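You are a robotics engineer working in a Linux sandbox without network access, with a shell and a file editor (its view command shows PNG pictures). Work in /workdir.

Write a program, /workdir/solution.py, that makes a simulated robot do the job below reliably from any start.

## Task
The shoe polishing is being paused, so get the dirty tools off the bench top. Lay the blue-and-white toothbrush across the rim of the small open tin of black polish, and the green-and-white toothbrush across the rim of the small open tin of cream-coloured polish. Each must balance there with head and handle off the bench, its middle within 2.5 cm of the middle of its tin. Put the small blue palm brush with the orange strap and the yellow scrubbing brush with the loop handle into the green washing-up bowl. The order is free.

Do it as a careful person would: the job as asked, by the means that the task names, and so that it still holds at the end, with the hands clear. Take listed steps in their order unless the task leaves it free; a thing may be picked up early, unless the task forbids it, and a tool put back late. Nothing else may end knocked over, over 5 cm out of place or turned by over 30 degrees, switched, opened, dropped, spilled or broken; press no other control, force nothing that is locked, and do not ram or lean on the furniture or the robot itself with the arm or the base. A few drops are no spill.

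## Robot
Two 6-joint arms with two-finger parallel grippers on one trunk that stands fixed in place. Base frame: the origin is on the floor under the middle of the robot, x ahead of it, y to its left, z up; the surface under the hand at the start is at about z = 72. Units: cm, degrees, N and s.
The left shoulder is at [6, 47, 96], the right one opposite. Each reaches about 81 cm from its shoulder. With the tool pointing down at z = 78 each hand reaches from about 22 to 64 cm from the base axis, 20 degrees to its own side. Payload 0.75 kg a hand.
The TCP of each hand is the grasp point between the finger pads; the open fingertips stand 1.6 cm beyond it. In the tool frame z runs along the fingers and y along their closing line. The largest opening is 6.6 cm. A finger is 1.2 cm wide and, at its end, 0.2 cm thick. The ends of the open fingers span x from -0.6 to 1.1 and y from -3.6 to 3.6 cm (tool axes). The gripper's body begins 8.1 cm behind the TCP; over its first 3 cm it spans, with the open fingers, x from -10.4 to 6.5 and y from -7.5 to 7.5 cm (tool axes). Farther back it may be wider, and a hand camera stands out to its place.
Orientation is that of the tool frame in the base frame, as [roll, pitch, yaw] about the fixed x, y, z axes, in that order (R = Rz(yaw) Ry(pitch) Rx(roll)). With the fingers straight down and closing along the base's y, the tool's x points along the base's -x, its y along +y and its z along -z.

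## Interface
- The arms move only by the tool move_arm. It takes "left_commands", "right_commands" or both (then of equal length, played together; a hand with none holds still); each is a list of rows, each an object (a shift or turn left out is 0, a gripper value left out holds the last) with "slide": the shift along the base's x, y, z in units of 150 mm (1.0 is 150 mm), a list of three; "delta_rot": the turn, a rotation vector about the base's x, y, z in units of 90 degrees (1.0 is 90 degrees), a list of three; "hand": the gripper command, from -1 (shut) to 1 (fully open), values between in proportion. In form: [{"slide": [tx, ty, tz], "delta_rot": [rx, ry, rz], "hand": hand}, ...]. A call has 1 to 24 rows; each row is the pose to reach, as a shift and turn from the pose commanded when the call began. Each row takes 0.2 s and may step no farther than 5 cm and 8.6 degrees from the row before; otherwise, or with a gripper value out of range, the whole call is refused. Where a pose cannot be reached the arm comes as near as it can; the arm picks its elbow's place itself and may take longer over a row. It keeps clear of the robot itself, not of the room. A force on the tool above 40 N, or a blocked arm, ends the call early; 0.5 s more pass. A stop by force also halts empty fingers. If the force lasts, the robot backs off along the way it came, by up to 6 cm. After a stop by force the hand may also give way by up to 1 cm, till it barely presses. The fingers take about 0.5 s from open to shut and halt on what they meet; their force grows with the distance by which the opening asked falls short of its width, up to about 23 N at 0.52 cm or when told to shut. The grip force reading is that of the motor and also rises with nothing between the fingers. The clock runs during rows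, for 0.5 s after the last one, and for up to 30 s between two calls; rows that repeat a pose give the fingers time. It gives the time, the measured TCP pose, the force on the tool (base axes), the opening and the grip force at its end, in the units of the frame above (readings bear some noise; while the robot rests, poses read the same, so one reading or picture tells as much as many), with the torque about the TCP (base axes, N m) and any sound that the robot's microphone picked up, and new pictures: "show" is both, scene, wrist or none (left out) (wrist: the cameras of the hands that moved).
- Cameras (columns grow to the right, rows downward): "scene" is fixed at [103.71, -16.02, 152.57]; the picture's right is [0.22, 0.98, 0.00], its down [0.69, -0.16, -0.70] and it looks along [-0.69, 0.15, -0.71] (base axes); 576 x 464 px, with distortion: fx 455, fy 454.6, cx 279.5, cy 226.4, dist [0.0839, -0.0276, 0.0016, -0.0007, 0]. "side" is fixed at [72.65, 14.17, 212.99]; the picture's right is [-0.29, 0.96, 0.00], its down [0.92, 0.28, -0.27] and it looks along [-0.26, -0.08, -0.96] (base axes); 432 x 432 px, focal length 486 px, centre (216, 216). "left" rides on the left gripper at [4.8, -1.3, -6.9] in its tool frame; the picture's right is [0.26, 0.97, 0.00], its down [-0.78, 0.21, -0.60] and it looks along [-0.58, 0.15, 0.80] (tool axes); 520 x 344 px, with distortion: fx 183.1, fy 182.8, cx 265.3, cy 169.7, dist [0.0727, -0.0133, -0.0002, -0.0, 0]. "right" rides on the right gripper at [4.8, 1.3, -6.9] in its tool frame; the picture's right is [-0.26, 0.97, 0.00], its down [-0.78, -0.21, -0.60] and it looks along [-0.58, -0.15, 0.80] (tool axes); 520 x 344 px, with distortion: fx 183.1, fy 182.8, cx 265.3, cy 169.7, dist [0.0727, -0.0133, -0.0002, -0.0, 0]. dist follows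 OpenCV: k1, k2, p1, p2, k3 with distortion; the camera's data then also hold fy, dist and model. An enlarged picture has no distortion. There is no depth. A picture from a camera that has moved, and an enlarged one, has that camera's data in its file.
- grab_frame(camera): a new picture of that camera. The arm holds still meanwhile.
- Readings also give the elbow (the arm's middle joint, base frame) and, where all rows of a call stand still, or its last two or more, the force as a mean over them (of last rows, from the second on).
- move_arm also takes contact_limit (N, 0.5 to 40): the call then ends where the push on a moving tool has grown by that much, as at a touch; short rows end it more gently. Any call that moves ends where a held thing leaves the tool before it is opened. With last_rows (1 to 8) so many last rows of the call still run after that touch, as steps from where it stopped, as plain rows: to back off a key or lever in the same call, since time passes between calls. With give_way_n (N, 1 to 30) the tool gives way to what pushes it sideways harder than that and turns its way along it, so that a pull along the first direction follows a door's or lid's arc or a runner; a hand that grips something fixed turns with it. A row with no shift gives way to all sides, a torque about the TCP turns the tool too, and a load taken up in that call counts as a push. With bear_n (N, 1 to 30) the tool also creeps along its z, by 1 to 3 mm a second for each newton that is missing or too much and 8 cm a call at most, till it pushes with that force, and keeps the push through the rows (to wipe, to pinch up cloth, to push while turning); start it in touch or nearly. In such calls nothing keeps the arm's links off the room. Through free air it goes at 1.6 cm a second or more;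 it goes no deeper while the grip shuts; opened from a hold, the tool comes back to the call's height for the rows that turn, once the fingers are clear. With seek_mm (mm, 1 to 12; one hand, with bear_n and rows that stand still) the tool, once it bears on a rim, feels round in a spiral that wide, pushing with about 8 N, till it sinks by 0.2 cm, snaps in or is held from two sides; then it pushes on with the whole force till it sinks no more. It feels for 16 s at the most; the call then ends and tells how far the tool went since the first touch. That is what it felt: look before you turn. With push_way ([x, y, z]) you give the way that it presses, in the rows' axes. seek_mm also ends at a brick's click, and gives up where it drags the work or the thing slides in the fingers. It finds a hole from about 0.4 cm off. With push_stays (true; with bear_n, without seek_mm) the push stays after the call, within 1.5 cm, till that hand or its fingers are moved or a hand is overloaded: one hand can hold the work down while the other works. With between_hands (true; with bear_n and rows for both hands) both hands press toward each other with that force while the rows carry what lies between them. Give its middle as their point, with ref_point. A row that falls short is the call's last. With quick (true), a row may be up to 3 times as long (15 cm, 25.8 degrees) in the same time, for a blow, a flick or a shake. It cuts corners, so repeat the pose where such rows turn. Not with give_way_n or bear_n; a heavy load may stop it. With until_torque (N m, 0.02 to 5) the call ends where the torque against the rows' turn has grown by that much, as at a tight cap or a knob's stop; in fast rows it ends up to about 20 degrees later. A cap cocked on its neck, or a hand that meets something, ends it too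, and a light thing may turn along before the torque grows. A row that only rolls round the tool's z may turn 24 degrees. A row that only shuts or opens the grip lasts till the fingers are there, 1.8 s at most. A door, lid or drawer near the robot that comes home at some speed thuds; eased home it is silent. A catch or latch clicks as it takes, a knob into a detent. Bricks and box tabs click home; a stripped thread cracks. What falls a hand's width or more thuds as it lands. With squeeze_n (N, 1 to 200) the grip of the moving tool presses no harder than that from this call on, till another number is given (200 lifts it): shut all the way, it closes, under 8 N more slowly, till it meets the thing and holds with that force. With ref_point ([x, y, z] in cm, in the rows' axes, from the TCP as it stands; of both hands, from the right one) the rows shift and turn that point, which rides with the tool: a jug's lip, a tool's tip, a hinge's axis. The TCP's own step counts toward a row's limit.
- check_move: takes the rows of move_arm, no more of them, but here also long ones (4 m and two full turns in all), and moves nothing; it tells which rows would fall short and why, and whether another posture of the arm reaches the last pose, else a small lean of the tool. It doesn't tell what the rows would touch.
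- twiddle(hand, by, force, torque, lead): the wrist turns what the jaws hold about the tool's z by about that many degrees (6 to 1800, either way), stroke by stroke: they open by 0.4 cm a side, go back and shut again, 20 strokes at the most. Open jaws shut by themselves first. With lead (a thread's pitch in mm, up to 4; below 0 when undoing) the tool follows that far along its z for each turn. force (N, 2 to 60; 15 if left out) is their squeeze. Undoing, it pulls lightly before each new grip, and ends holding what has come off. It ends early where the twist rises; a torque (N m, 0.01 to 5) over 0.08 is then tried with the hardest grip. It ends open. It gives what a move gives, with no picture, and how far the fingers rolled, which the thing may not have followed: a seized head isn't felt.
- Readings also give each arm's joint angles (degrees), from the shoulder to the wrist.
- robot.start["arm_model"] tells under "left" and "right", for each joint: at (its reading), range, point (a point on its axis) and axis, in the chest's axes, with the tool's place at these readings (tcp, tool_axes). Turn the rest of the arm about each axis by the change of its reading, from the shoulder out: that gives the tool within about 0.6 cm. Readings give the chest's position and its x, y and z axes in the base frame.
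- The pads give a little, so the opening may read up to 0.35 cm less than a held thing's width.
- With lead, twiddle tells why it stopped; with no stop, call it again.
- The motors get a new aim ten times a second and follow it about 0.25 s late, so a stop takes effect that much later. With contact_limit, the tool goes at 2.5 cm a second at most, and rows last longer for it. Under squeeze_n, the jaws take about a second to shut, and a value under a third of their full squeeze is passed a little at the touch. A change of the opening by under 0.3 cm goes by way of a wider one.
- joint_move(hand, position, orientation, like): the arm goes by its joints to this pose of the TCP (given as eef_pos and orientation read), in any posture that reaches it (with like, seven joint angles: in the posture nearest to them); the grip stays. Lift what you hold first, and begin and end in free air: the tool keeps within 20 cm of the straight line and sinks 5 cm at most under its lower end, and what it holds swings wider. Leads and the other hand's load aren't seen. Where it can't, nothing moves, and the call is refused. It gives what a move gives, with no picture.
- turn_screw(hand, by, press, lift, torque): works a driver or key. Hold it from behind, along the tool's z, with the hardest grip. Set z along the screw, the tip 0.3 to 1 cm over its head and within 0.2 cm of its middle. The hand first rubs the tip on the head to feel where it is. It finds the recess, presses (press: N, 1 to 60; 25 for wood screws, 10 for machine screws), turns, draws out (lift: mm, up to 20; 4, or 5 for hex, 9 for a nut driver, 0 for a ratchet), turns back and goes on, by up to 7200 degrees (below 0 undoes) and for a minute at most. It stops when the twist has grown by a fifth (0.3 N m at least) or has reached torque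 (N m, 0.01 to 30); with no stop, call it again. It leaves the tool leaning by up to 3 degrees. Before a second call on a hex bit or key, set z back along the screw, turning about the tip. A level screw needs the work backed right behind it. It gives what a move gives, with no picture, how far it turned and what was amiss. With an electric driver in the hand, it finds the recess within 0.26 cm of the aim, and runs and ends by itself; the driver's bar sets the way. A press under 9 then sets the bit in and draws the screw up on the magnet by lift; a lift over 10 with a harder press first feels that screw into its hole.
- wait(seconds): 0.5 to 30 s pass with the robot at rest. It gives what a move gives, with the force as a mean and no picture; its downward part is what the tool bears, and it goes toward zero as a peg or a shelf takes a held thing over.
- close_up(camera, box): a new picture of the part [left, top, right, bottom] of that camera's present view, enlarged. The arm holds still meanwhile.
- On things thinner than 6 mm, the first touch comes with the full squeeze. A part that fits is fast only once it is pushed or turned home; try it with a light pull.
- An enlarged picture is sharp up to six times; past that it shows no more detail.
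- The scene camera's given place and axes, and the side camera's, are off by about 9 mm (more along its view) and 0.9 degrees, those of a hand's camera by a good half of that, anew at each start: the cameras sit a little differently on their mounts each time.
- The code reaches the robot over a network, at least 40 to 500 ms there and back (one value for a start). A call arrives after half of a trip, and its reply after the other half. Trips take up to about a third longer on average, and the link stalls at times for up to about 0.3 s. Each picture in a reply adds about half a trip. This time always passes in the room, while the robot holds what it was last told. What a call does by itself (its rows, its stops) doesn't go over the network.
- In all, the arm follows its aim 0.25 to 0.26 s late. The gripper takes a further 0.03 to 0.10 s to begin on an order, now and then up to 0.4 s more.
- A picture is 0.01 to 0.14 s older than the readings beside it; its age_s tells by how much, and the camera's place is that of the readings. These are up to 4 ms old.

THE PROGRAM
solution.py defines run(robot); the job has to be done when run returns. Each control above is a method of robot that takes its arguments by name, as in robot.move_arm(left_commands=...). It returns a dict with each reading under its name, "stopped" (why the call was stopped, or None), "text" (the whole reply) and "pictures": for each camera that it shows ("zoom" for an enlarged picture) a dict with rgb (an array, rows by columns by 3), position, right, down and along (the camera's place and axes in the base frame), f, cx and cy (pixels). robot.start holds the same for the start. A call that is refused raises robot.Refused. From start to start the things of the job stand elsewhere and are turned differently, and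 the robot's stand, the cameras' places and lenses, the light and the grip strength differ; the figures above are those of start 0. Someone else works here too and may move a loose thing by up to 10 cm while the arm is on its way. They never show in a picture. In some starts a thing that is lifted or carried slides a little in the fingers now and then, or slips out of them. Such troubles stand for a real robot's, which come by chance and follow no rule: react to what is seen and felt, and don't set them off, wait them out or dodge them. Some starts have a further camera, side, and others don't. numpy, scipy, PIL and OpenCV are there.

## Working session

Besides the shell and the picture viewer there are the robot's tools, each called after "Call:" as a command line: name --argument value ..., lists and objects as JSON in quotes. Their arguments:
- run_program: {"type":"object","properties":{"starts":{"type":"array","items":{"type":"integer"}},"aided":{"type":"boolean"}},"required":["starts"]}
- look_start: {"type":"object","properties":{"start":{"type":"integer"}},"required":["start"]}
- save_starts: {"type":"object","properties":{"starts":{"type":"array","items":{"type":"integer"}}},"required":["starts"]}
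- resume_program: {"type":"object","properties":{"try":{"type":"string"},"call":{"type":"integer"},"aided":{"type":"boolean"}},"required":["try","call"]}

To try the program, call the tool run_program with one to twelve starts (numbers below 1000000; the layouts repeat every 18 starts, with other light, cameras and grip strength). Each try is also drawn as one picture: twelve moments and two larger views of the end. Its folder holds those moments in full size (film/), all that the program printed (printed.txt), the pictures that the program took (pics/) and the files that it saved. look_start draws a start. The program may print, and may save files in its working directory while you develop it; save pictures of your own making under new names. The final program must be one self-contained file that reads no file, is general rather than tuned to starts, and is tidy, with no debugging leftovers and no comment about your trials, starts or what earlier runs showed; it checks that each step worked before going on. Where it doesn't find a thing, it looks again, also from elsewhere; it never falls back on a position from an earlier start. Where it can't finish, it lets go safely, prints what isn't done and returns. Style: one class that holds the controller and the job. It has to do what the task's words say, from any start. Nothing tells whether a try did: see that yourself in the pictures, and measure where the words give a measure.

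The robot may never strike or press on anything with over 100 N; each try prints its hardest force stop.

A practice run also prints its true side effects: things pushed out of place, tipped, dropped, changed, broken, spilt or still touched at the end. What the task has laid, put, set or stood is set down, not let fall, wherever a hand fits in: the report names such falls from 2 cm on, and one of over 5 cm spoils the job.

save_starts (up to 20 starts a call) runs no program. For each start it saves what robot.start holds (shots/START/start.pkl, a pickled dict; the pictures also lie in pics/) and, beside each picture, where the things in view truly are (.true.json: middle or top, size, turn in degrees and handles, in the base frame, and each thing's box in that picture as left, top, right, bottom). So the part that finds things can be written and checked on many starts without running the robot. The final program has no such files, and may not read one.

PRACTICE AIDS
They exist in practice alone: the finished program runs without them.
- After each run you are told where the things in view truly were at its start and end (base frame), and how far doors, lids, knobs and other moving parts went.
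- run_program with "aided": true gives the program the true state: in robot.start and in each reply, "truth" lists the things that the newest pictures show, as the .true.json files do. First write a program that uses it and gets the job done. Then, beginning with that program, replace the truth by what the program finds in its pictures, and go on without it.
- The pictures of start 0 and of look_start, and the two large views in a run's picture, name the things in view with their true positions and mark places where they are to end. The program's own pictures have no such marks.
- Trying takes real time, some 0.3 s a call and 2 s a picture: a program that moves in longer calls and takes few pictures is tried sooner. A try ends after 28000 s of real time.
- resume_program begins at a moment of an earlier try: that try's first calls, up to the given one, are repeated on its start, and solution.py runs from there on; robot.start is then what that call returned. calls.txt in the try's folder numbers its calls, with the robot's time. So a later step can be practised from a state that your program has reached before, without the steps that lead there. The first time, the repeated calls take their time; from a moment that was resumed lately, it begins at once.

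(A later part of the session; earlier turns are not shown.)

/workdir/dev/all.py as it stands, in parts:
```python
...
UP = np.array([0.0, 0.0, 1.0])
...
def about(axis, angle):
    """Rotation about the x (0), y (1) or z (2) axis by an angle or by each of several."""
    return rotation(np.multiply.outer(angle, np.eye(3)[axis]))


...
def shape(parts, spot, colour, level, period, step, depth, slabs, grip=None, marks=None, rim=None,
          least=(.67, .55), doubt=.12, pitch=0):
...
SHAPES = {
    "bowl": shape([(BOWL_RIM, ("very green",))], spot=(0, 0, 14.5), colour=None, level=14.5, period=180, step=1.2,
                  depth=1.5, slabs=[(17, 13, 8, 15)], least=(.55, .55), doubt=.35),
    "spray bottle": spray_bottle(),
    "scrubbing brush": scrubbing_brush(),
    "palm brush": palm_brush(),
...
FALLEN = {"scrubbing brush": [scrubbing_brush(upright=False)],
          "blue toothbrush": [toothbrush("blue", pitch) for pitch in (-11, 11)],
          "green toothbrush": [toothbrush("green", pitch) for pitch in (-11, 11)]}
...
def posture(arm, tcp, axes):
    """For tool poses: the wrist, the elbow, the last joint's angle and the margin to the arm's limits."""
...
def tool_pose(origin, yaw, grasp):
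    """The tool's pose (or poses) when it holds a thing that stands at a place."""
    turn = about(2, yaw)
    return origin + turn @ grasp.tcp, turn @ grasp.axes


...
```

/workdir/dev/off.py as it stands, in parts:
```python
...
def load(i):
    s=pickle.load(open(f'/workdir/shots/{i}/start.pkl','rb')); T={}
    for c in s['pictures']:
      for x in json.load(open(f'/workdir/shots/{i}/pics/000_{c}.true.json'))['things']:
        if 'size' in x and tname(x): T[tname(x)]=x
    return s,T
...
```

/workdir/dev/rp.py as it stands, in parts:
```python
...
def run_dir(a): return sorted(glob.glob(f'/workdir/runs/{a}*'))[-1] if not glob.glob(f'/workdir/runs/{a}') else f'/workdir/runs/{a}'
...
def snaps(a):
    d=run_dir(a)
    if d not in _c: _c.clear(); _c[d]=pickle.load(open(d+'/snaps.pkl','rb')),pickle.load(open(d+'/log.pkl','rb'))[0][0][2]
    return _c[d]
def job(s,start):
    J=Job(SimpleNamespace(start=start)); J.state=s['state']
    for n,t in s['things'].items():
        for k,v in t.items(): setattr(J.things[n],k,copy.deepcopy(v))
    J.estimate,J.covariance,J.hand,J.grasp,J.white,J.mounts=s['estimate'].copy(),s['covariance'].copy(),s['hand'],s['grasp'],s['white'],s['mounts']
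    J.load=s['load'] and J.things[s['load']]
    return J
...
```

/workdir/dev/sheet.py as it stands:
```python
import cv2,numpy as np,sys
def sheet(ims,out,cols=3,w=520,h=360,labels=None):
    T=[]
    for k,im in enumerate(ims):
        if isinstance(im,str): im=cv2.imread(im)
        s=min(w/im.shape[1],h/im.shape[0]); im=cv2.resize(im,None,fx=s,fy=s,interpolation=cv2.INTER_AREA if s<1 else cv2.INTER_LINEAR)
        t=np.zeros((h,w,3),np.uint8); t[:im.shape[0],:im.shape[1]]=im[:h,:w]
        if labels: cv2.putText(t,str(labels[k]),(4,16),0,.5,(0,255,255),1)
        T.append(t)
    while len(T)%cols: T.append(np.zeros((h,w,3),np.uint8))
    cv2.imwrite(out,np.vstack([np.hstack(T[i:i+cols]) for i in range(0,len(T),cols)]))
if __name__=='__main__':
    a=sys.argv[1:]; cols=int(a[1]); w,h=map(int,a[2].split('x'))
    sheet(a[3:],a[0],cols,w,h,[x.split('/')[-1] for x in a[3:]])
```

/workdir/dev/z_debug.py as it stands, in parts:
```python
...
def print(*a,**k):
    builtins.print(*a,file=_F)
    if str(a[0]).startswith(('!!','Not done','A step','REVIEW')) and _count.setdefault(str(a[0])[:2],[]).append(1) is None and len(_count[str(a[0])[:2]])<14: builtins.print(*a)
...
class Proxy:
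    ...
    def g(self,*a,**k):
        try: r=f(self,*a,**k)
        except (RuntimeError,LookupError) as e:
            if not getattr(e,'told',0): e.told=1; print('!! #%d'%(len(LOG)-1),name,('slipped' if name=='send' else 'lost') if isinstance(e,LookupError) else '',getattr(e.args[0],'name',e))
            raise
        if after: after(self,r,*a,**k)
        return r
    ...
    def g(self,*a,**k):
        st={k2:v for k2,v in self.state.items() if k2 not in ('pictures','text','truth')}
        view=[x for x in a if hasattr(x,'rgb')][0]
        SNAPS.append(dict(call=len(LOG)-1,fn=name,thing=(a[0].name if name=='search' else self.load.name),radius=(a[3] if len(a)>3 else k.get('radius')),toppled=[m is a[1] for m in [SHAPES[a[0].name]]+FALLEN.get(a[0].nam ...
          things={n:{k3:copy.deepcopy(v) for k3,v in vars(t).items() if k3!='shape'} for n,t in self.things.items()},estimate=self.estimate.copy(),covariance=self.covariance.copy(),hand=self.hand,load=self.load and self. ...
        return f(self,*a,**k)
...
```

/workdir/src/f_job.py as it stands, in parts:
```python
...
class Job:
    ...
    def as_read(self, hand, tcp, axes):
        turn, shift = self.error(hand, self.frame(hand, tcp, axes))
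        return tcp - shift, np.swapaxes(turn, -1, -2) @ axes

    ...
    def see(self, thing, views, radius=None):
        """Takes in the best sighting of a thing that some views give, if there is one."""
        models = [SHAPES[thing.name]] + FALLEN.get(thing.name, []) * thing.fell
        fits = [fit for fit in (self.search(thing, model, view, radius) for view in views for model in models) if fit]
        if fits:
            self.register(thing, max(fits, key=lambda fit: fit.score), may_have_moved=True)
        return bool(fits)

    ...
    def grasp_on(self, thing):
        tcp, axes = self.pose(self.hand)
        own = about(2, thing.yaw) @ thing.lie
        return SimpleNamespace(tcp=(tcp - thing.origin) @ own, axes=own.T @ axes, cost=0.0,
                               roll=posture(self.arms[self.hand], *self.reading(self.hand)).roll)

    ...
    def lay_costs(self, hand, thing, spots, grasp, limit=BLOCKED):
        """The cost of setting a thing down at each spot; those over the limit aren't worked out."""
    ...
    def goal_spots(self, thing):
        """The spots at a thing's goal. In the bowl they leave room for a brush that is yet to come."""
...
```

```bash
cd /workdir; for s in 0 5 8; do echo "--- $s"; grep -E "green toothbrush|blue toothbrush|^!!" runs/016_start$s/dbg.txt | awk '/OFF/{p=1} p' | cut -c1-150 | sed 's/\[[^]]*\]$//' | head -42; done
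```

```text
--- 0
!! OFF blue toothbrush 8.2 -1.7 #100
  #105 seen left blue toothbrush [49.87 29.51 72.  ] -70 q0.71 v0.89 c0.85  err [0.17 0.01] -0 tilt 8 z [71.9, 76.2] [-0.54  0.42 -0.1  -0.05  0.05 -0
PLAN blue toothbrush left black tin cost 0.0 take 0.0 [-1.9  0.   1.6] [ 0.  0. -1.] [48.43 37.72 74.  ] 300
  #109 NOT SEEN left blue toothbrush (14,)
  #109 seen left blue toothbrush TOPPLED11 [49.69 29.3  72.  ] -70 q0.85 v0.73 c1.00  err [-0.01 -0.2 ] -0 tilt 8 z [71.9, 76.2] [-0.49  0.38 -0.09 -0
!! #109 pick  the blue toothbrush has moved
PLAN blue toothbrush left black tin cost 0.0 take 0.0 [-1.78  0.    3.16] [ 0.  0. -1.] [48.41 37.71 74.  ] 300
  #112 NOT SEEN left blue toothbrush (14,)
  #112 seen left blue toothbrush TOPPLED11 [49.7  29.38 72.  ] 290 q0.85 v0.78 c1.00  err [ 0.04 -0.13] -1 tilt 8 z [71.9, 76.2] [-0.21  0.19 -0.31 -0
  #114 NOT SEEN left blue toothbrush (14,)
  #114 seen left blue toothbrush TOPPLED11 [49.73 29.22 72.  ] -71 q0.86 v0.77 c1.00  err [ 0.03 -0.25] -1 tilt 8 z [71.9, 76.2] [-0.6   0.03 -0.39 -0
  #137 NOT SEEN left blue toothbrush (14,)
  #137 seen left blue toothbrush [47.95 38.01 74.  ] -40 q0.86 v0.81 c1.00  err [-0.15  0.01] -0 tilt 4 z [73.9, 75.7] [-0.65 -0.13 -0.51  0.03  0.08 
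== #137 blue toothbrush done t 248.4 cpu 38
PLAN green toothbrush right cream tin cost 0.1 take 0.0 [-1.9  0.   1.6] [ 0.  0. -1.] [ 54.23 -29.63  74.  ] 240
  #142 seen right green toothbrush [ 42.86 -39.99  72.  ] 271 q0.89 v0.81 c1.00  err [0.11 0.04] 1 tilt 0 z [72.0, 73.7] [-0.37 -1.13 -0.67  0.06 -0.0
  #144 seen right green toothbrush [ 43.1  -39.97  72.  ] 271 q0.89 v0.75 c1.00  err [0.17 0.09] 1 tilt 0 z [72.0, 73.7] [-0.18 -1.42 -0.76  0.02 -0.0
!! OFF green toothbrush -8.0 1.0 #158
  #163 seen right green toothbrush [ 61.7  -22.96  72.  ] 232 q0.61 v0.89 c1.00  err [2.9  1.74] 2 tilt 11 z [71.8, 76.9] [ 0.16 -1.34 -0.75  0.04  0.
PLAN green toothbrush right cream tin cost 2.0 take 1.3 [-1.41 -0.    1.81] [-0.41  0.   -0.91] [ 53.96 -29.22  74.  ] 180
  #166 NOT SEEN right green toothbrush (14,)
  #166 seen right green toothbrush TOPPLED-11 [ 58.94 -24.71  72.  ] 232 q0.87 v0.66 c1.00  err [ 0.14 -0.01] 2 tilt 11 z [71.8, 76.9] [ 0.16 -1.32 -0
!! #166 pick  the green toothbrush has moved
PLAN green toothbrush right cream tin cost 0.5 take 0.4 [-1.28  0.    2.5 ] [-0.14  0.   -0.99] [ 54.18 -29.68  74.  ] 230
  #171 seen right green toothbrush [ 62.88 -19.72  72.  ] 50 q0.86 v0.68 c1.00  err [4.08 4.98] -180 tilt 11 z [71.8, 76.9] [ 0.14 -1.18 -0.66  0.02  
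!! #171 pick  the green toothbrush has moved
PLAN green toothbrush right cream tin cost 1.5 take 1.0 [-1.79  0.    1.81] [ 0.41  0.   -0.91] [ 55.15 -29.12  74.  ] 10
  #175 seen right green toothbrush TOPPLED-11 [ 58.99 -24.72  72.  ] 232 q0.88 v0.67 c1.00  err [ 0.19 -0.02] 2 tilt 11 z [71.8, 76.9] [ 0.23 -1.37 -0
!! #175 pick  the green toothbrush has moved
PLAN green toothbrush right cream tin cost 0.5 take 0.5 [-1.28  0.    2.5 ] [-0.14  0.   -0.99] [ 54.17 -29.68  74.  ] 230
  #179 seen right green toothbrush [ 62.93 -19.72  72.  ] 50 q0.87 v0.68 c1.00  err [4.13 4.98] -180 tilt 11 z [71.8, 76.9] [ 0.2  -1.24 -0.53  0.02  
!! #179 pick  the green toothbrush has moved
PLAN green toothbrush right cream tin cost 1.5 take 1.0 [-1.79  0.    1.81] [ 0.41  0.   -0.91] [ 55.14 -29.13  74.  ] 10
  #183 seen right green toothbrush TOPPLED-11 [ 59.05 -24.72  72.  ] 232 q0.87 v0.67 c1.00  err [ 0.25 -0.02] 2 tilt 11 z [71.8, 76.9] [ 0.29 -1.35 -0
!! #183 pick  the green toothbrush has moved
PLAN green toothbrush right cream tin cost 0.5 take 0.5 [-1.28  0.    2.5 ] [-0.14  0.   -0.99] [ 54.17 -29.69  74.  ] 230
  #188 seen right green toothbrush [ 62.9  -19.66  72.  ] 50 q0.87 v0.68 c1.00  err [4.1  5.04] -180 tilt 11 z [71.8, 76.9] [ 0.26 -1.22 -0.43  0.02  
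!! #188 pick  the green toothbrush has moved
PLAN green toothbrush right cream tin cost 1.5 take 1.0 [-1.79  0.    1.81] [ 0.41  0.   -0.91] [ 55.14 -29.13  74.  ] 10
  #192 seen right green toothbrush TOPPLED-11 [ 58.99 -24.77  72.  ] 232 q0.87 v0.68 c1.00  err [ 0.19 -0.07] 2 tilt 11 z [71.8, 76.9] [ 0.16 -1.27 -0
!! #192 pick  the green toothbrush has moved
== #192 green toothbrush NOT DONE t 361.5 cpu 51
--- 5
!! OFF blue toothbrush -8.3 1.6 #113
  #118 seen left blue toothbrush [56.36 40.12 72.  ] -89 q0.70 v0.90 c1.00  err [ 0.56 -0.08] 0 tilt 9 z [71.8, 76.5] [ 1.96 -2.35 -4.81  0.34 -0.03 -
PLAN blue toothbrush left black tin cost 0.0 take 0.0 [-1.3  0.   1.6] [ 0.  0. -1.] [54.44 32.   74.  ] 260
  #121 NOT SEEN left blue toothbrush (14,)
  #121 seen left blue toothbrush [56.18 46.81 72.  ] 92 q0.81 v0.61 c1.00  err [0.38 6.61] -179 tilt 9 z [71.8, 76.5] [ 2.06 -2.33 -4.83  0.33 -0.02 -
!! #121 pick  the blue toothbrush has moved
PLAN blue toothbrush left black tin cost 0.0 take 0.0 [-1.9  0.   1.6] [ 0.  0. -1.] [54.66 33.19 74.  ] 80
  #124 NOT SEEN left blue toothbrush (14,)
  #124 seen left blue toothbrush [56.33 39.97 72.  ] 270 q0.69 v1.00 c1.00  err [ 0.53 -0.23] -1 tilt 9 z [71.8, 76.5] [ 2.29 -2.23 -4.92  0.32 -0.02 
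!! #124 pick  the blue toothbrush has moved
PLAN blue toothbrush left black tin cost 0.0 take 0.0 [-1.3  0.   1.6] [ 0.  0. -1.] [54.45 32.01 74.  ] 260
  #127 NOT SEEN left blue toothbrush (14,)
  #127 seen left blue toothbrush [56.17 46.88 72.  ] 92 q0.81 v0.61 c1.00  err [0.37 6.68] -179 tilt 9 z [71.8, 76.5] [ 2.4  -2.22 -4.92  0.31 -0.02 -
!! #127 pick  the blue toothbrush has moved
PLAN blue toothbrush left black tin cost 0.0 take 0.0 [-1.9  0.   1.6] [ 0.  0. -1.] [54.67 33.19 74.  ] 80
  #130 NOT SEEN left blue toothbrush (14,)
  #130 seen left blue toothbrush [56.17 46.78 72.  ] 92 q0.67 v0.75 c1.00  err [0.38 6.69] -179 tilt 9 z [71.8, 76.5] [ 2.55 -2.19 -4.95  0.31 -0.01 -
  #132 NOT SEEN left blue toothbrush (14,)
  #132 seen left blue toothbrush [56.42 40.21 72.  ] 272 q0.79 v1.00 c0.98  err [0.62 0.01] 1 tilt 9 z [71.8, 76.5] [ 2.57 -2.15 -4.91  0.29 -0.01 -0.
!! #132 pick  the blue toothbrush has moved
PLAN blue toothbrush left black tin cost 0.0 take 0.0 [-1.3  0.   1.6] [ 0.  0. -1.] [54.46 32.01 74.  ] 260
  #137 NOT SEEN left blue toothbrush (14,)
  #137 seen left blue toothbrush [56.14 46.92 72.  ] 92 q0.81 v0.60 c1.00  err [0.34 6.72] -179 tilt 9 z [71.8, 76.5] [ 2.45 -2.1  -4.83  0.28 -0.01 -
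!! #137 pick  the blue toothbrush has moved
PLAN blue toothbrush left black tin cost 0.0 take 0.0 [-1.9  0.   1.6] [ 0.  0. -1.] [54.67 33.19 74.  ] 80
  #140 NOT SEEN left blue toothbrush (14,)
  #140 seen left blue toothbrush [56.11 46.78 72.  ] 92 q0.68 v0.75 c1.00  err [0.34 6.71] -179 tilt 9 z [71.8, 76.5] [ 2.56 -2.09 -4.81  0.27 -0.   -
  #142 NOT SEEN left blue toothbrush (14,)
  #142 seen left blue toothbrush [56.39 40.15 72.  ] 272 q0.80 v1.00 c0.98  err [ 0.59 -0.05] 1 tilt 9 z [71.8, 76.5] [ 2.57 -2.08 -4.75  0.26 -0.   -
!! #142 pick  the blue toothbrush has moved
PLAN blue toothbrush left black tin cost 0.0 take 0.0 [-1.3  0.   1.6] [ 0.  0. -1.] [54.48 32.   74.  ] 260
  #147 NOT SEEN left blue toothbrush (14,)
  #147 seen left blue toothbrush [56.07 46.91 72.  ] 92 q0.81 v0.61 c1.00  err [0.27 6.71] -179 tilt 9 z [71.8, 76.5] [ 2.51 -2.05 -4.7   0.24 -0.   -
!! #147 pick  the blue toothbrush has moved
== #147 blue toothbrush NOT DONE t 247.9 cpu 51
PLAN green toothbrush right cream tin cost 0.2 take 0.1 [-1.14  0.    1.62] [-0.14  0.   -0.99] [ 58.04 -24.86  74.  ] 250
  #151 seen right green toothbrush [ 47.59 -29.13  72.  ] 271 q0.83 v0.79 c1.00  err [0.41 0.31] -0 tilt 0 z [72.0, 73.7] [-0.45 -0.82 -1.52  0.05  0.
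  #153 seen right green toothbrush [ 47.3  -29.61  72.  ] 271 q0.84 v0.93 c1.00  err [0.27 0.05] -0 tilt 0 z [72.0, 73.7] [-1.2   0.05 -1.69  0.17  0.
!! OFF green toothbrush -8.3 0.5 #171
  #175 seen right green toothbrush [ 61.15 -12.23  72.  ] 78 q0.81 v0.67 c1.00  err [1.75 6.57] -180 tilt 19 z [71.7, 77.1] [-1.21  0.   -1.56  0.15  
PLAN green toothbrush right cream tin cost 22.2 take 22.1 [-2.46  0.    1.49] [ 0.53 -0.   -0.85] [ 58.58 -23.93  74.  ] 50
  #178 seen right green toothbrush TOPPLED-11 [ 59.94 -18.87  72.  ] 257 q0.83 v0.96 c1.00  err [ 0.54 -0.07] -1 tilt 19 z [71.7, 77.1] [-1.09  0.13 -
--- 8
!! OFF blue toothbrush 5.4 0.3 #95
  #100 seen left blue toothbrush [52.17 31.14 74.  ] 261 q0.75 v0.76 c1.00  err [0.27 1.34] 1 tilt 12 z [71.9, 76.9] [-0.59 -0.62  0.34  0.12  0.13  0
PLAN blue toothbrush left black tin cost 0.0 take 0.0 [-1.9  0.   1.6] [ 0.  0. -1.] [52.78 36.1  74.  ] 270
  #103 NOT SEEN left blue toothbrush (14,)
  #103 seen left blue toothbrush TOPPLED11 [52.14 30.41 72.  ] -99 q0.83 v0.75 c0.98  err [0.24 0.61] 1 tilt 12 z [71.9, 76.9] [-0.66 -0.61  0.4   0.1
!! #103 pick  the blue toothbrush has moved
PLAN blue toothbrush left black tin cost 0.0 take 0.0 [-1.78  0.    3.16] [ 0.  0. -1.] [52.79 36.09 74.  ] 270
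  #106 NOT SEEN left blue toothbrush (14,)
  #106 seen left blue toothbrush TOPPLED11 [52.09 30.32 72.  ] -100 q0.83 v0.76 c0.99  err [0.22 0.54] 0 tilt 12 z [71.9, 76.9] [-0.85 -0.74  0.35  0.
  #108 NOT SEEN left blue toothbrush (14,)
  #108 seen left blue toothbrush TOPPLED11 [52.02 30.31 72.  ] -100 q0.87 v0.77 c1.00  err [0.14 0.52] -0 tilt 12 z [71.9, 76.9] [-1.01 -0.52  0.24  0
  #134 NOT SEEN left blue toothbrush (14,)
  #134 NOT SEEN left blue toothbrush (14,)
  #134 seen left blue toothbrush [52.65 36.01 74.  ] -79 q0.86 v0.79 c1.00  err [-0.05  0.31] 1 tilt 4 z [73.9, 75.7] [-0.86 -0.76  0.52  0.2   0.12 -
== #134 blue toothbrush done t 242.4 cpu 38
PLAN green toothbrush right cream tin cost 0.0 take 0.0 [-1.3  0.   1.6] [ 0.  0. -1.] [ 49.85 -20.86  74.  ] 280
  #138 seen right green toothbrush [ 40.51 -37.41  72.  ] 271 q0.88 v0.92 c1.00  err [0.53 0.42] 0 tilt 0 z [72.0, 73.7] [ 2.65 -2.99 -0.11  0.2   0.1
  #140 seen right green toothbrush [ 40.99 -36.89  72.  ] 271 q0.86 v0.88 c1.00  err [0.35 0.29] 0 tilt 0 z [72.0, 73.7] [ 2.34 -2.07 -0.39  0.29  0.1
!! OFF green toothbrush -7.6 1.6 #156
  #161 seen right green toothbrush [ 49.57 -13.28  72.  ] -81 q0.69 v0.88 c1.00  err [ 0.17 -0.08] -1 tilt 11 z [71.8, 76.6] [ 1.97 -2.09 -0.41  0.29 
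PLAN green toothbrush right cream tin cost 1.0 take 1.0 [-0.86  0.    1.56] [-0.41  0.   -0.91] [ 49.23 -21.05  74.  ] 260
  #165 NOT SEEN right green toothbrush (14,)
  #165 seen right green toothbrush TOPPLED-11 [ 49.4  -13.05  72.  ] -80 q0.71 v1.00 c1.00  err [-0.    0.15] 0 tilt 11 z [71.8, 76.6] [ 1.98 -2.11 -0
!! #165 pick  the green toothbrush has moved
PLAN green toothbrush right cream tin cost 2.0 take 2.0 [-1.14  0.    2.38] [-0.41  0.   -0.91] [ 49.22 -21.05  74.  ] 260
  #168 NOT SEEN right green toothbrush (14,)
  #168 seen right green toothbrush TOPPLED-11 [ 49.45 -13.06  72.  ] -80 q0.72 v1.00 c1.00  err [0.05 0.16] -0 tilt 11 z [71.8, 76.6] [ 1.94 -2.35 -0.
  #170 NOT SEEN right green toothbrush (14,)
  #170 seen right green toothbrush [ 49.43 -13.    72.  ] -79 q0.77 v1.00 c1.00  err [0.03 0.2 ] 1 tilt 11 z [71.8, 76.6] [ 1.88 -2.45 -0.26  0.28  0.
!! #170 pick  the green toothbrush has moved
PLAN green toothbrush right cream tin cost 1.4 take 1.4 [-0.86  0.    1.56] [-0.41  0.   -0.91] [ 49.2  -21.03  74.  ] 260
  #175 NOT SEEN right green toothbrush (14,)
  #175 seen right green toothbrush TOPPLED-11 [ 49.44 -13.23  72.  ] -80 q0.71 v1.00 c1.00  err [ 0.04 -0.03] 0 tilt 11 z [71.8, 76.6] [ 1.79 -2.28 -0
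!! #175 pick  the green toothbrush has moved
PLAN green toothbrush right cream tin cost 2.0 take 2.0 [-1.14  0.    2.38] [-0.41  0.   -0.91] [ 49.19 -21.03  74.  ] 260
  #178 NOT SEEN right green toothbrush (14,)
  #178 seen right green toothbrush TOPPLED-11 [ 49.43 -13.07  72.  ] -80 q0.72 v1.00 c1.00  err [0.03 0.07] 0 tilt 11 z [71.8, 76.6] [ 1.89 -2.28 -0.0
  #180 NOT SEEN right green toothbrush (14,)
  #180 seen right green toothbrush [ 49.42 -13.03  72.  ] -79 q0.78 v1.00 c1.00  err [0.02 0.17] 1 tilt 11 z [71.8, 76.6] [ 1.96 -2.4  -0.08  0.27  0.
!! #180 pick  the green toothbrush has moved
PLAN green toothbrush right cream tin cost 1.3 take 1.3 [-0.86  0.    1.56] [-0.41  0.   -0.91] [ 49.17 -21.02  74.  ] 260
  #185 NOT SEEN right green toothbrush (14,)
```

```bash
cd /workdir/dev; export OMP_NUM_THREADS=1; python3 rp.py 016_start0:163 171 175 016_start5:121 124 130 175 016_start8:168 170
```

```text
016_start0 163 green toothbrush FOUND ['[2.04 0.62] 2 q0.46 v0.83 c0.80', '[2.9  1.74] 2 q0.61 v0.89 c1.00', '[7.21 7.1 ] -179 q0.46 v1.00 c1.00', '[ 8.54 12.65] -160 q0.34 v0.72 c0.49']
016_start0 171 green toothbrush FOUND ['[-0.34 -0.19] -1 q0.64 v1.00 c1.00', '[4.08 4.98] -180 q0.86 v0.68 c1.00', '[5.75 7.98] -175 q0.48 v0.50 c0.13', '[1.77 2.43] 4 q0.44 v0.79 c0.57']
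016_start0 175 green toothbrush FOUND ['[4.99 5.93] -177 q0.56 v1.00 c1.00', '[0.9  0.56] 4 q0.76 v0.69 c0.98', '[4.96 5.96] -177 q0.56 v1.00 c1.00', '[-0.39  0.85] -7 q0.44 v0.64 c0.83']
016_start5 121 blue toothbrush FOUND ['[ 0.53 -0.24] -1 q0.65 v0.93 c1.00', '[0.38 6.61] -179 q0.81 v0.61 c1.00', '[0.23 9.24] -178 q0.52 v0.45 c0.00', '[0.53 0.13] -1 q0.63 v0.91 c1.00']
016_start5 124 blue toothbrush FOUND ['[0.37 6.5 ] -179 q0.67 v0.75 c1.00', '[ 0.53 -0.23] -1 q0.69 v1.00 c1.00', '[ 2.32 -2.97] 14 q0.29 v1.00 c0.36', '[-2.59 -2.27] -53 q0.20 v0.44 c0.39']
016_start5 130 blue toothbrush FOUND ['[0.37 6.58] -179 q0.67 v0.75 c1.00', '[ 0.49 -0.18] -1 q0.68 v1.00 c1.00', '[-0.84 -3.87] -16 q0.23 v0.57 c0.45', '[ 2.07 -1.69] 13 q0.29 v1.00 c0.53']
016_start5 175 green toothbrush FOUND ['[0.35 0.21] -1 q0.57 v0.96 c1.00', '[1.75 6.57] -180 q0.81 v0.67 c1.00', '[ 2.08 -3.96] 27 q0.42 v0.48 c0.65', '[-5.89  7.01] -54 q0.34 v0.73 c0.94']
016_start8 168 green toothbrush FOUND ['[-0.01  0.29] -0 q0.69 v1.00 c1.00', '[-1.22  7.14] -179 q0.78 v0.72 c1.00', '[ 2.95 -2.61] 18 q0.39 v0.64 c0.34', '[-1.92  7.03] -173 q0.49 v0.70 c0.96']
016_start8 170 green toothbrush FOUND ['[0.03 0.2 ] 1 q0.77 v1.00 c1.00', '[-1.29  6.99] -180 q0.79 v0.73 c1.00', '[ 2.45 -0.75] 17 q0.32 v0.70 c0.51', '[-2.26 10.38] -177 q0.41 v0.54 c0.00']
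```

View /workdir/dev/a.png

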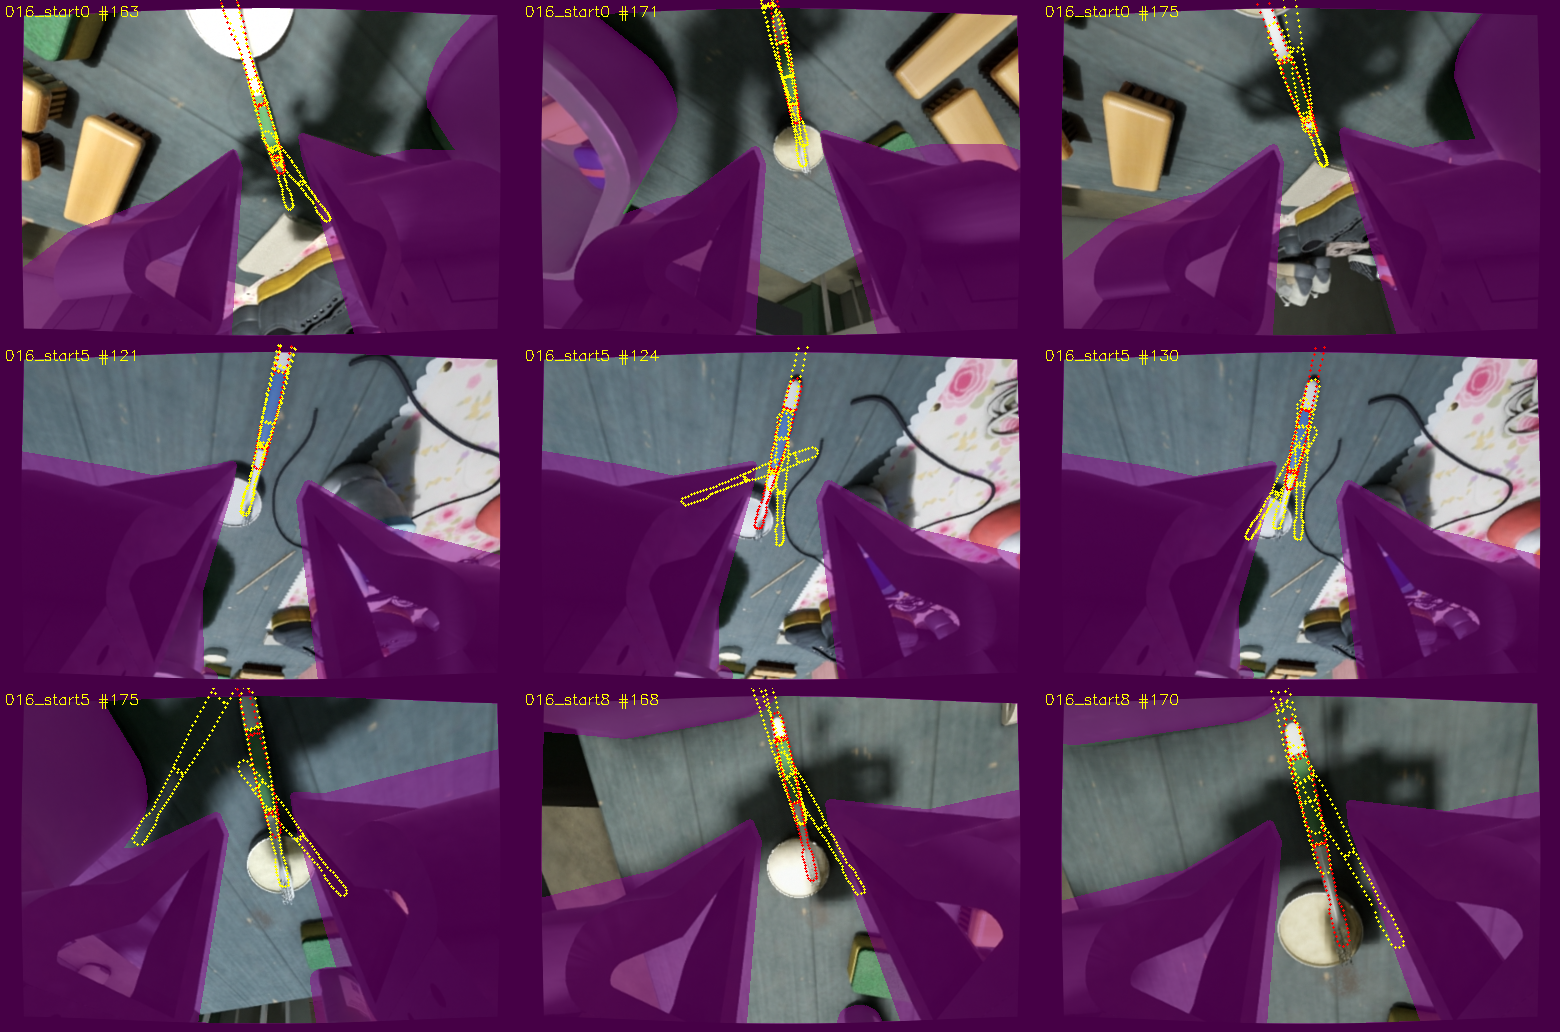

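```bash
cd /workdir; for s in 7 10; do echo "--- $s"; grep -n -B22 -m1 "no clear place" runs/016_start$s/dbg.txt | cut -c1-170; done; cat dev/off.py | head -40
```

```text
--- 7
254-      #189 t365.2 r n2 d[0 0 0] ->[57.34, -28.96, 86.86] F[11.9, 3.4, -1.7] w3.75 
255-      #190 t366.7 r n3 d[0.02 0.11 1.04] ->[57.46, -28.85, 87.72] F[21.7, 5.2, -1.7] w3.75 
256-  #191 NOT SEEN right green toothbrush (14,)
257-  #191 seen right green toothbrush TOPPLED11 [ 57.94 -28.23  72.  ] -131 q0.90 v0.72 c1.00  err [0.57 0.26] 1 tilt 13 z [71.9, 76.8] [-1.03 -0.66  0.2   0.1   0.09 -0
258-      #192 t371.5 r n5 d[ 1.48  1.84 -8.47] ->[58.77, -26.98, 80.86] F[-16.8, -6.4, 3.5] w3.75 
259-  #193 NOT SEEN right green toothbrush (14,)
260-  #193 seen right green toothbrush TOPPLED11 [ 58.02 -28.25  72.  ] -131 q0.88 v0.68 c0.99  err [0.6 0.2] 1 tilt 13 z [71.9, 76.8] [-1.28 -0.71  0.21  0.08  0.14 -0.0
261-      #194 t375.6 r n3 d[ 0.26 -0.17  0.  ] ->[59.13, -26.91, 80.92] F[-18.7, -5.5, 1.9] w3.75 
262-      #195 t377.0 r n3 d[-0.1  -0.24  0.  ] ->[58.98, -27.16, 80.92] F[-20.2, -5.6, 1.2] w3.75 
263-      #196 t378.8 r n5 d[ 0.05  0.01 -3.5 ] ->[59.21, -27.22, 77.77] F[4.7, 1.7, 4.5] w3.75 
264-      #197 t380.5 r n4 d[-0.18  0.07 -1.41] ->[58.89, -27.33, 76.1] F[-11.5, -4.2, 4.2] w3.75 
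265-      #198 t381.9 r n3 d[ 0.14  0.18 -0.35] ->[58.88, -27.24, 75.7] F[-12.5, -4.8, 5.3] w3.75 
266-      #199 t383.4 r n3 d[ 0.15  0.09 -0.35] ->[59.12, -27.1, 75.54] F[-5.7, -3.4, 5.6] w3.74 
267-      #200 t384.8 r n3 d[-0.09 -0.05 -0.28] ->[59.23, -27.06, 75.52] F[-4.4, -2.5, 7.8] w3.74 
268-      #201 t386.2 r n3 d[ 0.   -0.   -0.26] ->[59.28, -27.03, 75.48] F[-19.5, -7.0, 9.6] w3.78 
269-      #202 t387.7 r n3 d[ 0.   -0.    0.86] ->[59.08, -27.13, 75.46] F[-13.2, -3.9, 3.4] w3.73 
270-      #203 t389.1 r n3 d[ 0.   -0.    0.49] ->[58.92, -27.18, 75.44] F[-1.8, -1.5, -1.5] w3.73 
271-  #203 touch 0.22430219315063482
272-      #204 t390.5 r n2 d[0 0 0] ->[58.88, -27.18, 75.45] F[-5.0, -0.7, 0.0] w1.27 
273-      #205 t392.3 r n5 d[ 0. -0.  4.] ->[58.32, -27.29, 77.76] F[-1.9, -0.9, -8.5] w1.27 
274-      #206 t393.8 r n3 d[0.56 0.11 1.69] ->[59.06, -27.14, 79.49] F[-3.8, -1.5, -8.5] w1.27 
275-  picked, width 1.27
276:!! #206 spot_for_load  there is no clear place for the green toothbrush
--- 10
232-  #175 seen right green toothbrush TOPPLED-11 [ 58.44 -22.85  72.  ] -10 q0.78 v0.74 c1.00  err [ 0.74 -0.15] -1 tilt 22 z [71.7, 77.9] [-0.14 -0.57  2.55  0.05 -0.04
233-!! #175 pick  the green toothbrush has moved
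234-      #176 t336.4 r n5 d[-0.  0.  4.] ->[56.42, -22.71, 82.47] F[-2.3, -1.4, -7.6] w3.85 
235-      #177 t337.8 r n3 d[0.66 0.5  2.79] ->[57.35, -22.21, 85.27] F[4.0, 2.5, -7.5] w3.85 
236-PLAN green toothbrush right cream tin cost 0.7 take 0.1 [-2.04  0.    2.5 ] [ 0.14 -0.   -0.99] [ 62.16 -22.48  74.  ] 0
237-      #178 t339.1 r n2 d[0 0 0] ->[57.38, -22.16, 85.33] F[4.9, 1.7, -7.4] w3.85 
238-      #179 t344.4 r n22 d[-4.87 -0.13  1.58] ->[52.84, -22.14, 89.17] F[-22.5, -10.9, -2.7] w3.85 
239-      #180 t347.0 r n9 d[2.61 0.03 0.5 ] ->[55.54, -22.08, 89.69] F[-3.0, -1.6, 2.4] w3.85 
240-  #181 NOT SEEN right green toothbrush (14,)
241-  #181 seen right green toothbrush TOPPLED-11 [ 58.03 -22.27  72.  ] -11 q0.73 v0.83 c1.00  err [ 0.63 -0.03] -1 tilt 22 z [71.7, 77.9] [-1.26 -0.53  2.25  0.06 -0.06
242-      #182 t351.0 r n6 d[  0.71  -0.26 -11.14] ->[56.2, -22.17, 78.8] F[6.1, 4.8, 3.7] w3.85 
243-  #183 NOT SEEN right green toothbrush (14,)
244-  #183 seen right green toothbrush TOPPLED-11 [ 58.23 -22.63  72.  ] -11 q0.72 v0.76 c1.00  err [0.59 0.02] -2 tilt 22 z [71.7, 77.9] [-1.04 -0.49  2.24  0.06 -0.08 -
245-      #184 t354.9 r n5 d[ 0.   -0.12 -3.14] ->[55.94, -22.35, 75.64] F[-7.6, -2.9, 5.3] w3.85 
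246-      #185 t356.3 r n3 d[ 0.27  0.06 -0.35] ->[56.08, -22.34, 75.12] F[-18.7, -8.6, 3.6] w3.85 
247-      #186 t357.7 r n3 d[ 0.13  0.05 -0.35] ->[56.06, -22.31, 74.72] F[-19.5, -8.8, 5.4] w3.85 
248-      #187 t359.2 r n3 d[ 0.15  0.02 -0.17] ->[56.28, -22.37, 74.51] F[-16.6, -9.6, 5.1] w3.85 
249-  #187 touch None
250-      #188 t360.6 r n2 d[0 0 0] ->[56.44, -22.27, 74.54] F[-3.9, -0.6, 5.2] w1.09 
251-      #189 t362.4 r n5 d[-0. -0.  4.] ->[55.83, -22.63, 76.2] F[1.9, 1.2, -8.0] w1.09 
252-      #190 t363.8 r n3 d[0.61 0.36 2.34] ->[56.43, -22.3, 78.4] F[1.2, 0.3, -8.2] w1.08 
253-  picked, width 1.08
254:!! #190 spot_for_load  there is no clear place for the green toothbrush
import sys,json,pickle,time; sys.path.insert(0,'/workdir/dev')
from sheet import sheet
exec(compile(''.join(open(f'/workdir/src/{n}.py').read() for n in ('a_head','b_geom','c_models','d_vision','e_plan','f_job')),'/workdir/dev/all.py','exec'))
open('/workdir/dev/all.py','w').write(''.join(open(f'/workdir/src/{n}.py').read() for n in ('a_head','b_geom','c_models','d_vision','e_plan','f_job')))
np.set_printoptions(suppress=True,precision=2,linewidth=200)
NAMES={'washing up bowl':'bowl','blue palm brush':'palm brush','scrubbing brush':'scrubbing brush','tin of black polish':'black tin','tin of clear polish':'cream tin','shoe cleaner spray':'spray bottle'}
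def tname(x):
    if x['name']=='toothbrush': return 'blue toothbrush' if x['centre'][1]>0 else 'green toothbrush'
    return NAMES.get(x['name'])
def load(i):
    s=pickle.load(open(f'/workdir/shots/{i}/start.pkl','rb')); T={}
    for c in s['pictures']:
      for x in json.load(open(f'/workdir/shots/{i}/pics/000_{c}.true.json'))['things']:
        if 'size' in x and tname(x): T[tname(x)]=x
    return s,T
def draw(im,view,model,fit,lie=np.eye(3),col=(0,0,255),r=0):
    for rows in outline(model,fit.origin,about(2,fit.yaw)@lie,view.eye).values():
        for u in project(view,rows[:,:3]): cv2.circle(im,(int(round(u[0])),int(round(u[1]))),r,col,-1)
```

```bash
cd /workdir/dev; export OMP_NUM_THREADS=1; cat > tmp.py <<'E'
from rp import *
for d,call,after,v in (('016_start10',183,188,0),('016_start7',193,204,1)):
    S,start=snaps(d); L=pickle.load(open(run_dir(d)+'/log.pkl','rb'))[0]
    s=[s for s in S if s['call']==call][-1]; J=job(s,start); t=J.things['green toothbrush']; t.shape=FALLEN[t.name][v]
    J.clutter=np.full((80,140),20.); J.map_clutter=lambda:None
    J.see(t,[s['view']],14); J.state=L[after][2]
    level=SHAPES[t.name]; t.origin[2]+=t.shape.level-level.level; t.lie,t.shape=about(1,t.shape.pitch),level
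    J.load=t; g=J.grasp=J.grasp_on(t); print(g.tcp,g.axes[:,2],g.roll)
    sp=J.goal_spots(t); tcp,axes=tool_pose(sp.origins,sp.yaws,g)
    print(sp.yaws); print(posture(J.arms['right'],*J.as_read('right',tcp,axes)).margin); print(posture(J.arms['right'],*J.as_read('right',tcp+5*UP,axes)).margin); print(J.lay_costs('right',t,sp,g).round())
E
python3 tmp.py
```

```text
[-1.63  0.05  1.01] [-0.04  0.   -1.  ] 136.55756106182434
[  0  10  20  30  40  50  60  70  80  90 100 110 120 130 140 150 160 170 180 190 200 210 220 230 240 250 260 270 280 290 300 310 320 330 340 350]
[-3.65 -3.65 -3.65 -3.65 -3.65 -3.65 -3.65 -3.64 -3.64 -3.64 -3.64 -3.64 -3.64 -3.64 -3.64 -3.64 -3.64 -3.64 -3.64 -3.64 -3.64 -3.64 -3.64 -3.64 -3.65 -3.65 -3.65 -3.65 -3.65 -3.65 -3.65 -3.65 -3.65
 -3.65 -3.65 -3.65]
[-2.08 -2.08 -2.08 -2.08 -2.07 -2.07 -2.07 -2.07 -2.07 -2.07 -2.07 -2.07 -2.07 -2.07 -2.07 -2.07 -2.08 -2.08 -2.08 -2.08 -2.08 -2.08 -2.08 -2.08 -2.08 -2.08 -2.08 -2.08 -2.08 -2.08 -2.08 -2.08 -2.08
 -2.08 -2.08 -2.08]
[2308. 2308. 2308. 2315. 2315. 2314. 2314. 2313. 2312. 2312. 2311. 2311. 2311. 2310. 2310. 2309. 2309. 2309. 2309. 2308. 2308. 2308. 2308. 2308. 2308. 2308. 2308. 2308. 2308. 2308. 2308. 2308. 2308.
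 2308. 2308. 2308.]
[-1.76 -0.09  1.29] [-0.07 -0.01 -1.  ] 38.55815702195488
[  0  10  20  30  40  50  60  70  80  90 100 110 120 130 140 150 160 170 180 190 200 210 220 230 240 250 260 270 280 290 300 310 320 330 340 350]
[-2.45 -2.49 -2.49 -2.46 -2.4  -2.31 -2.2  -2.09 -1.96 -1.84 -1.71 -1.6  -1.49 -1.39 -1.3  -1.22 -1.16 -1.11 -1.08 -1.06 -1.06 -1.08 -1.11 -1.15 -1.21 -1.28 -1.37 -1.47 -1.57 -1.69 -1.81 -1.93 -2.06
 -2.18 -2.28 -2.38]
[-2.   -2.   -2.   -2.   -1.99 -1.99 -1.61 -1.31 -1.07 -0.87 -0.69 -0.52 -0.48 -0.45 -0.42 -0.39 -0.36 -0.34 -0.33 -0.32 -0.32 -0.32 -0.33 -0.35 -0.37 -0.4  -0.43 -0.47 -0.5  -0.62 -0.79 -0.98 -1.2
 -1.46 -2.   -2.  ]
[2201. 2205. 2205. 2205. 2200. 2192. 2184. 2175. 2166. 2156. 2148. 2140. 2132. 2126. 2120. 2115. 2111. 2108. 2106. 2105. 2105. 2106. 2108. 2110. 2114. 2118. 2123. 2130. 2137. 2144. 2153. 2162. 2171.
 2180. 2188. 2196.]
```

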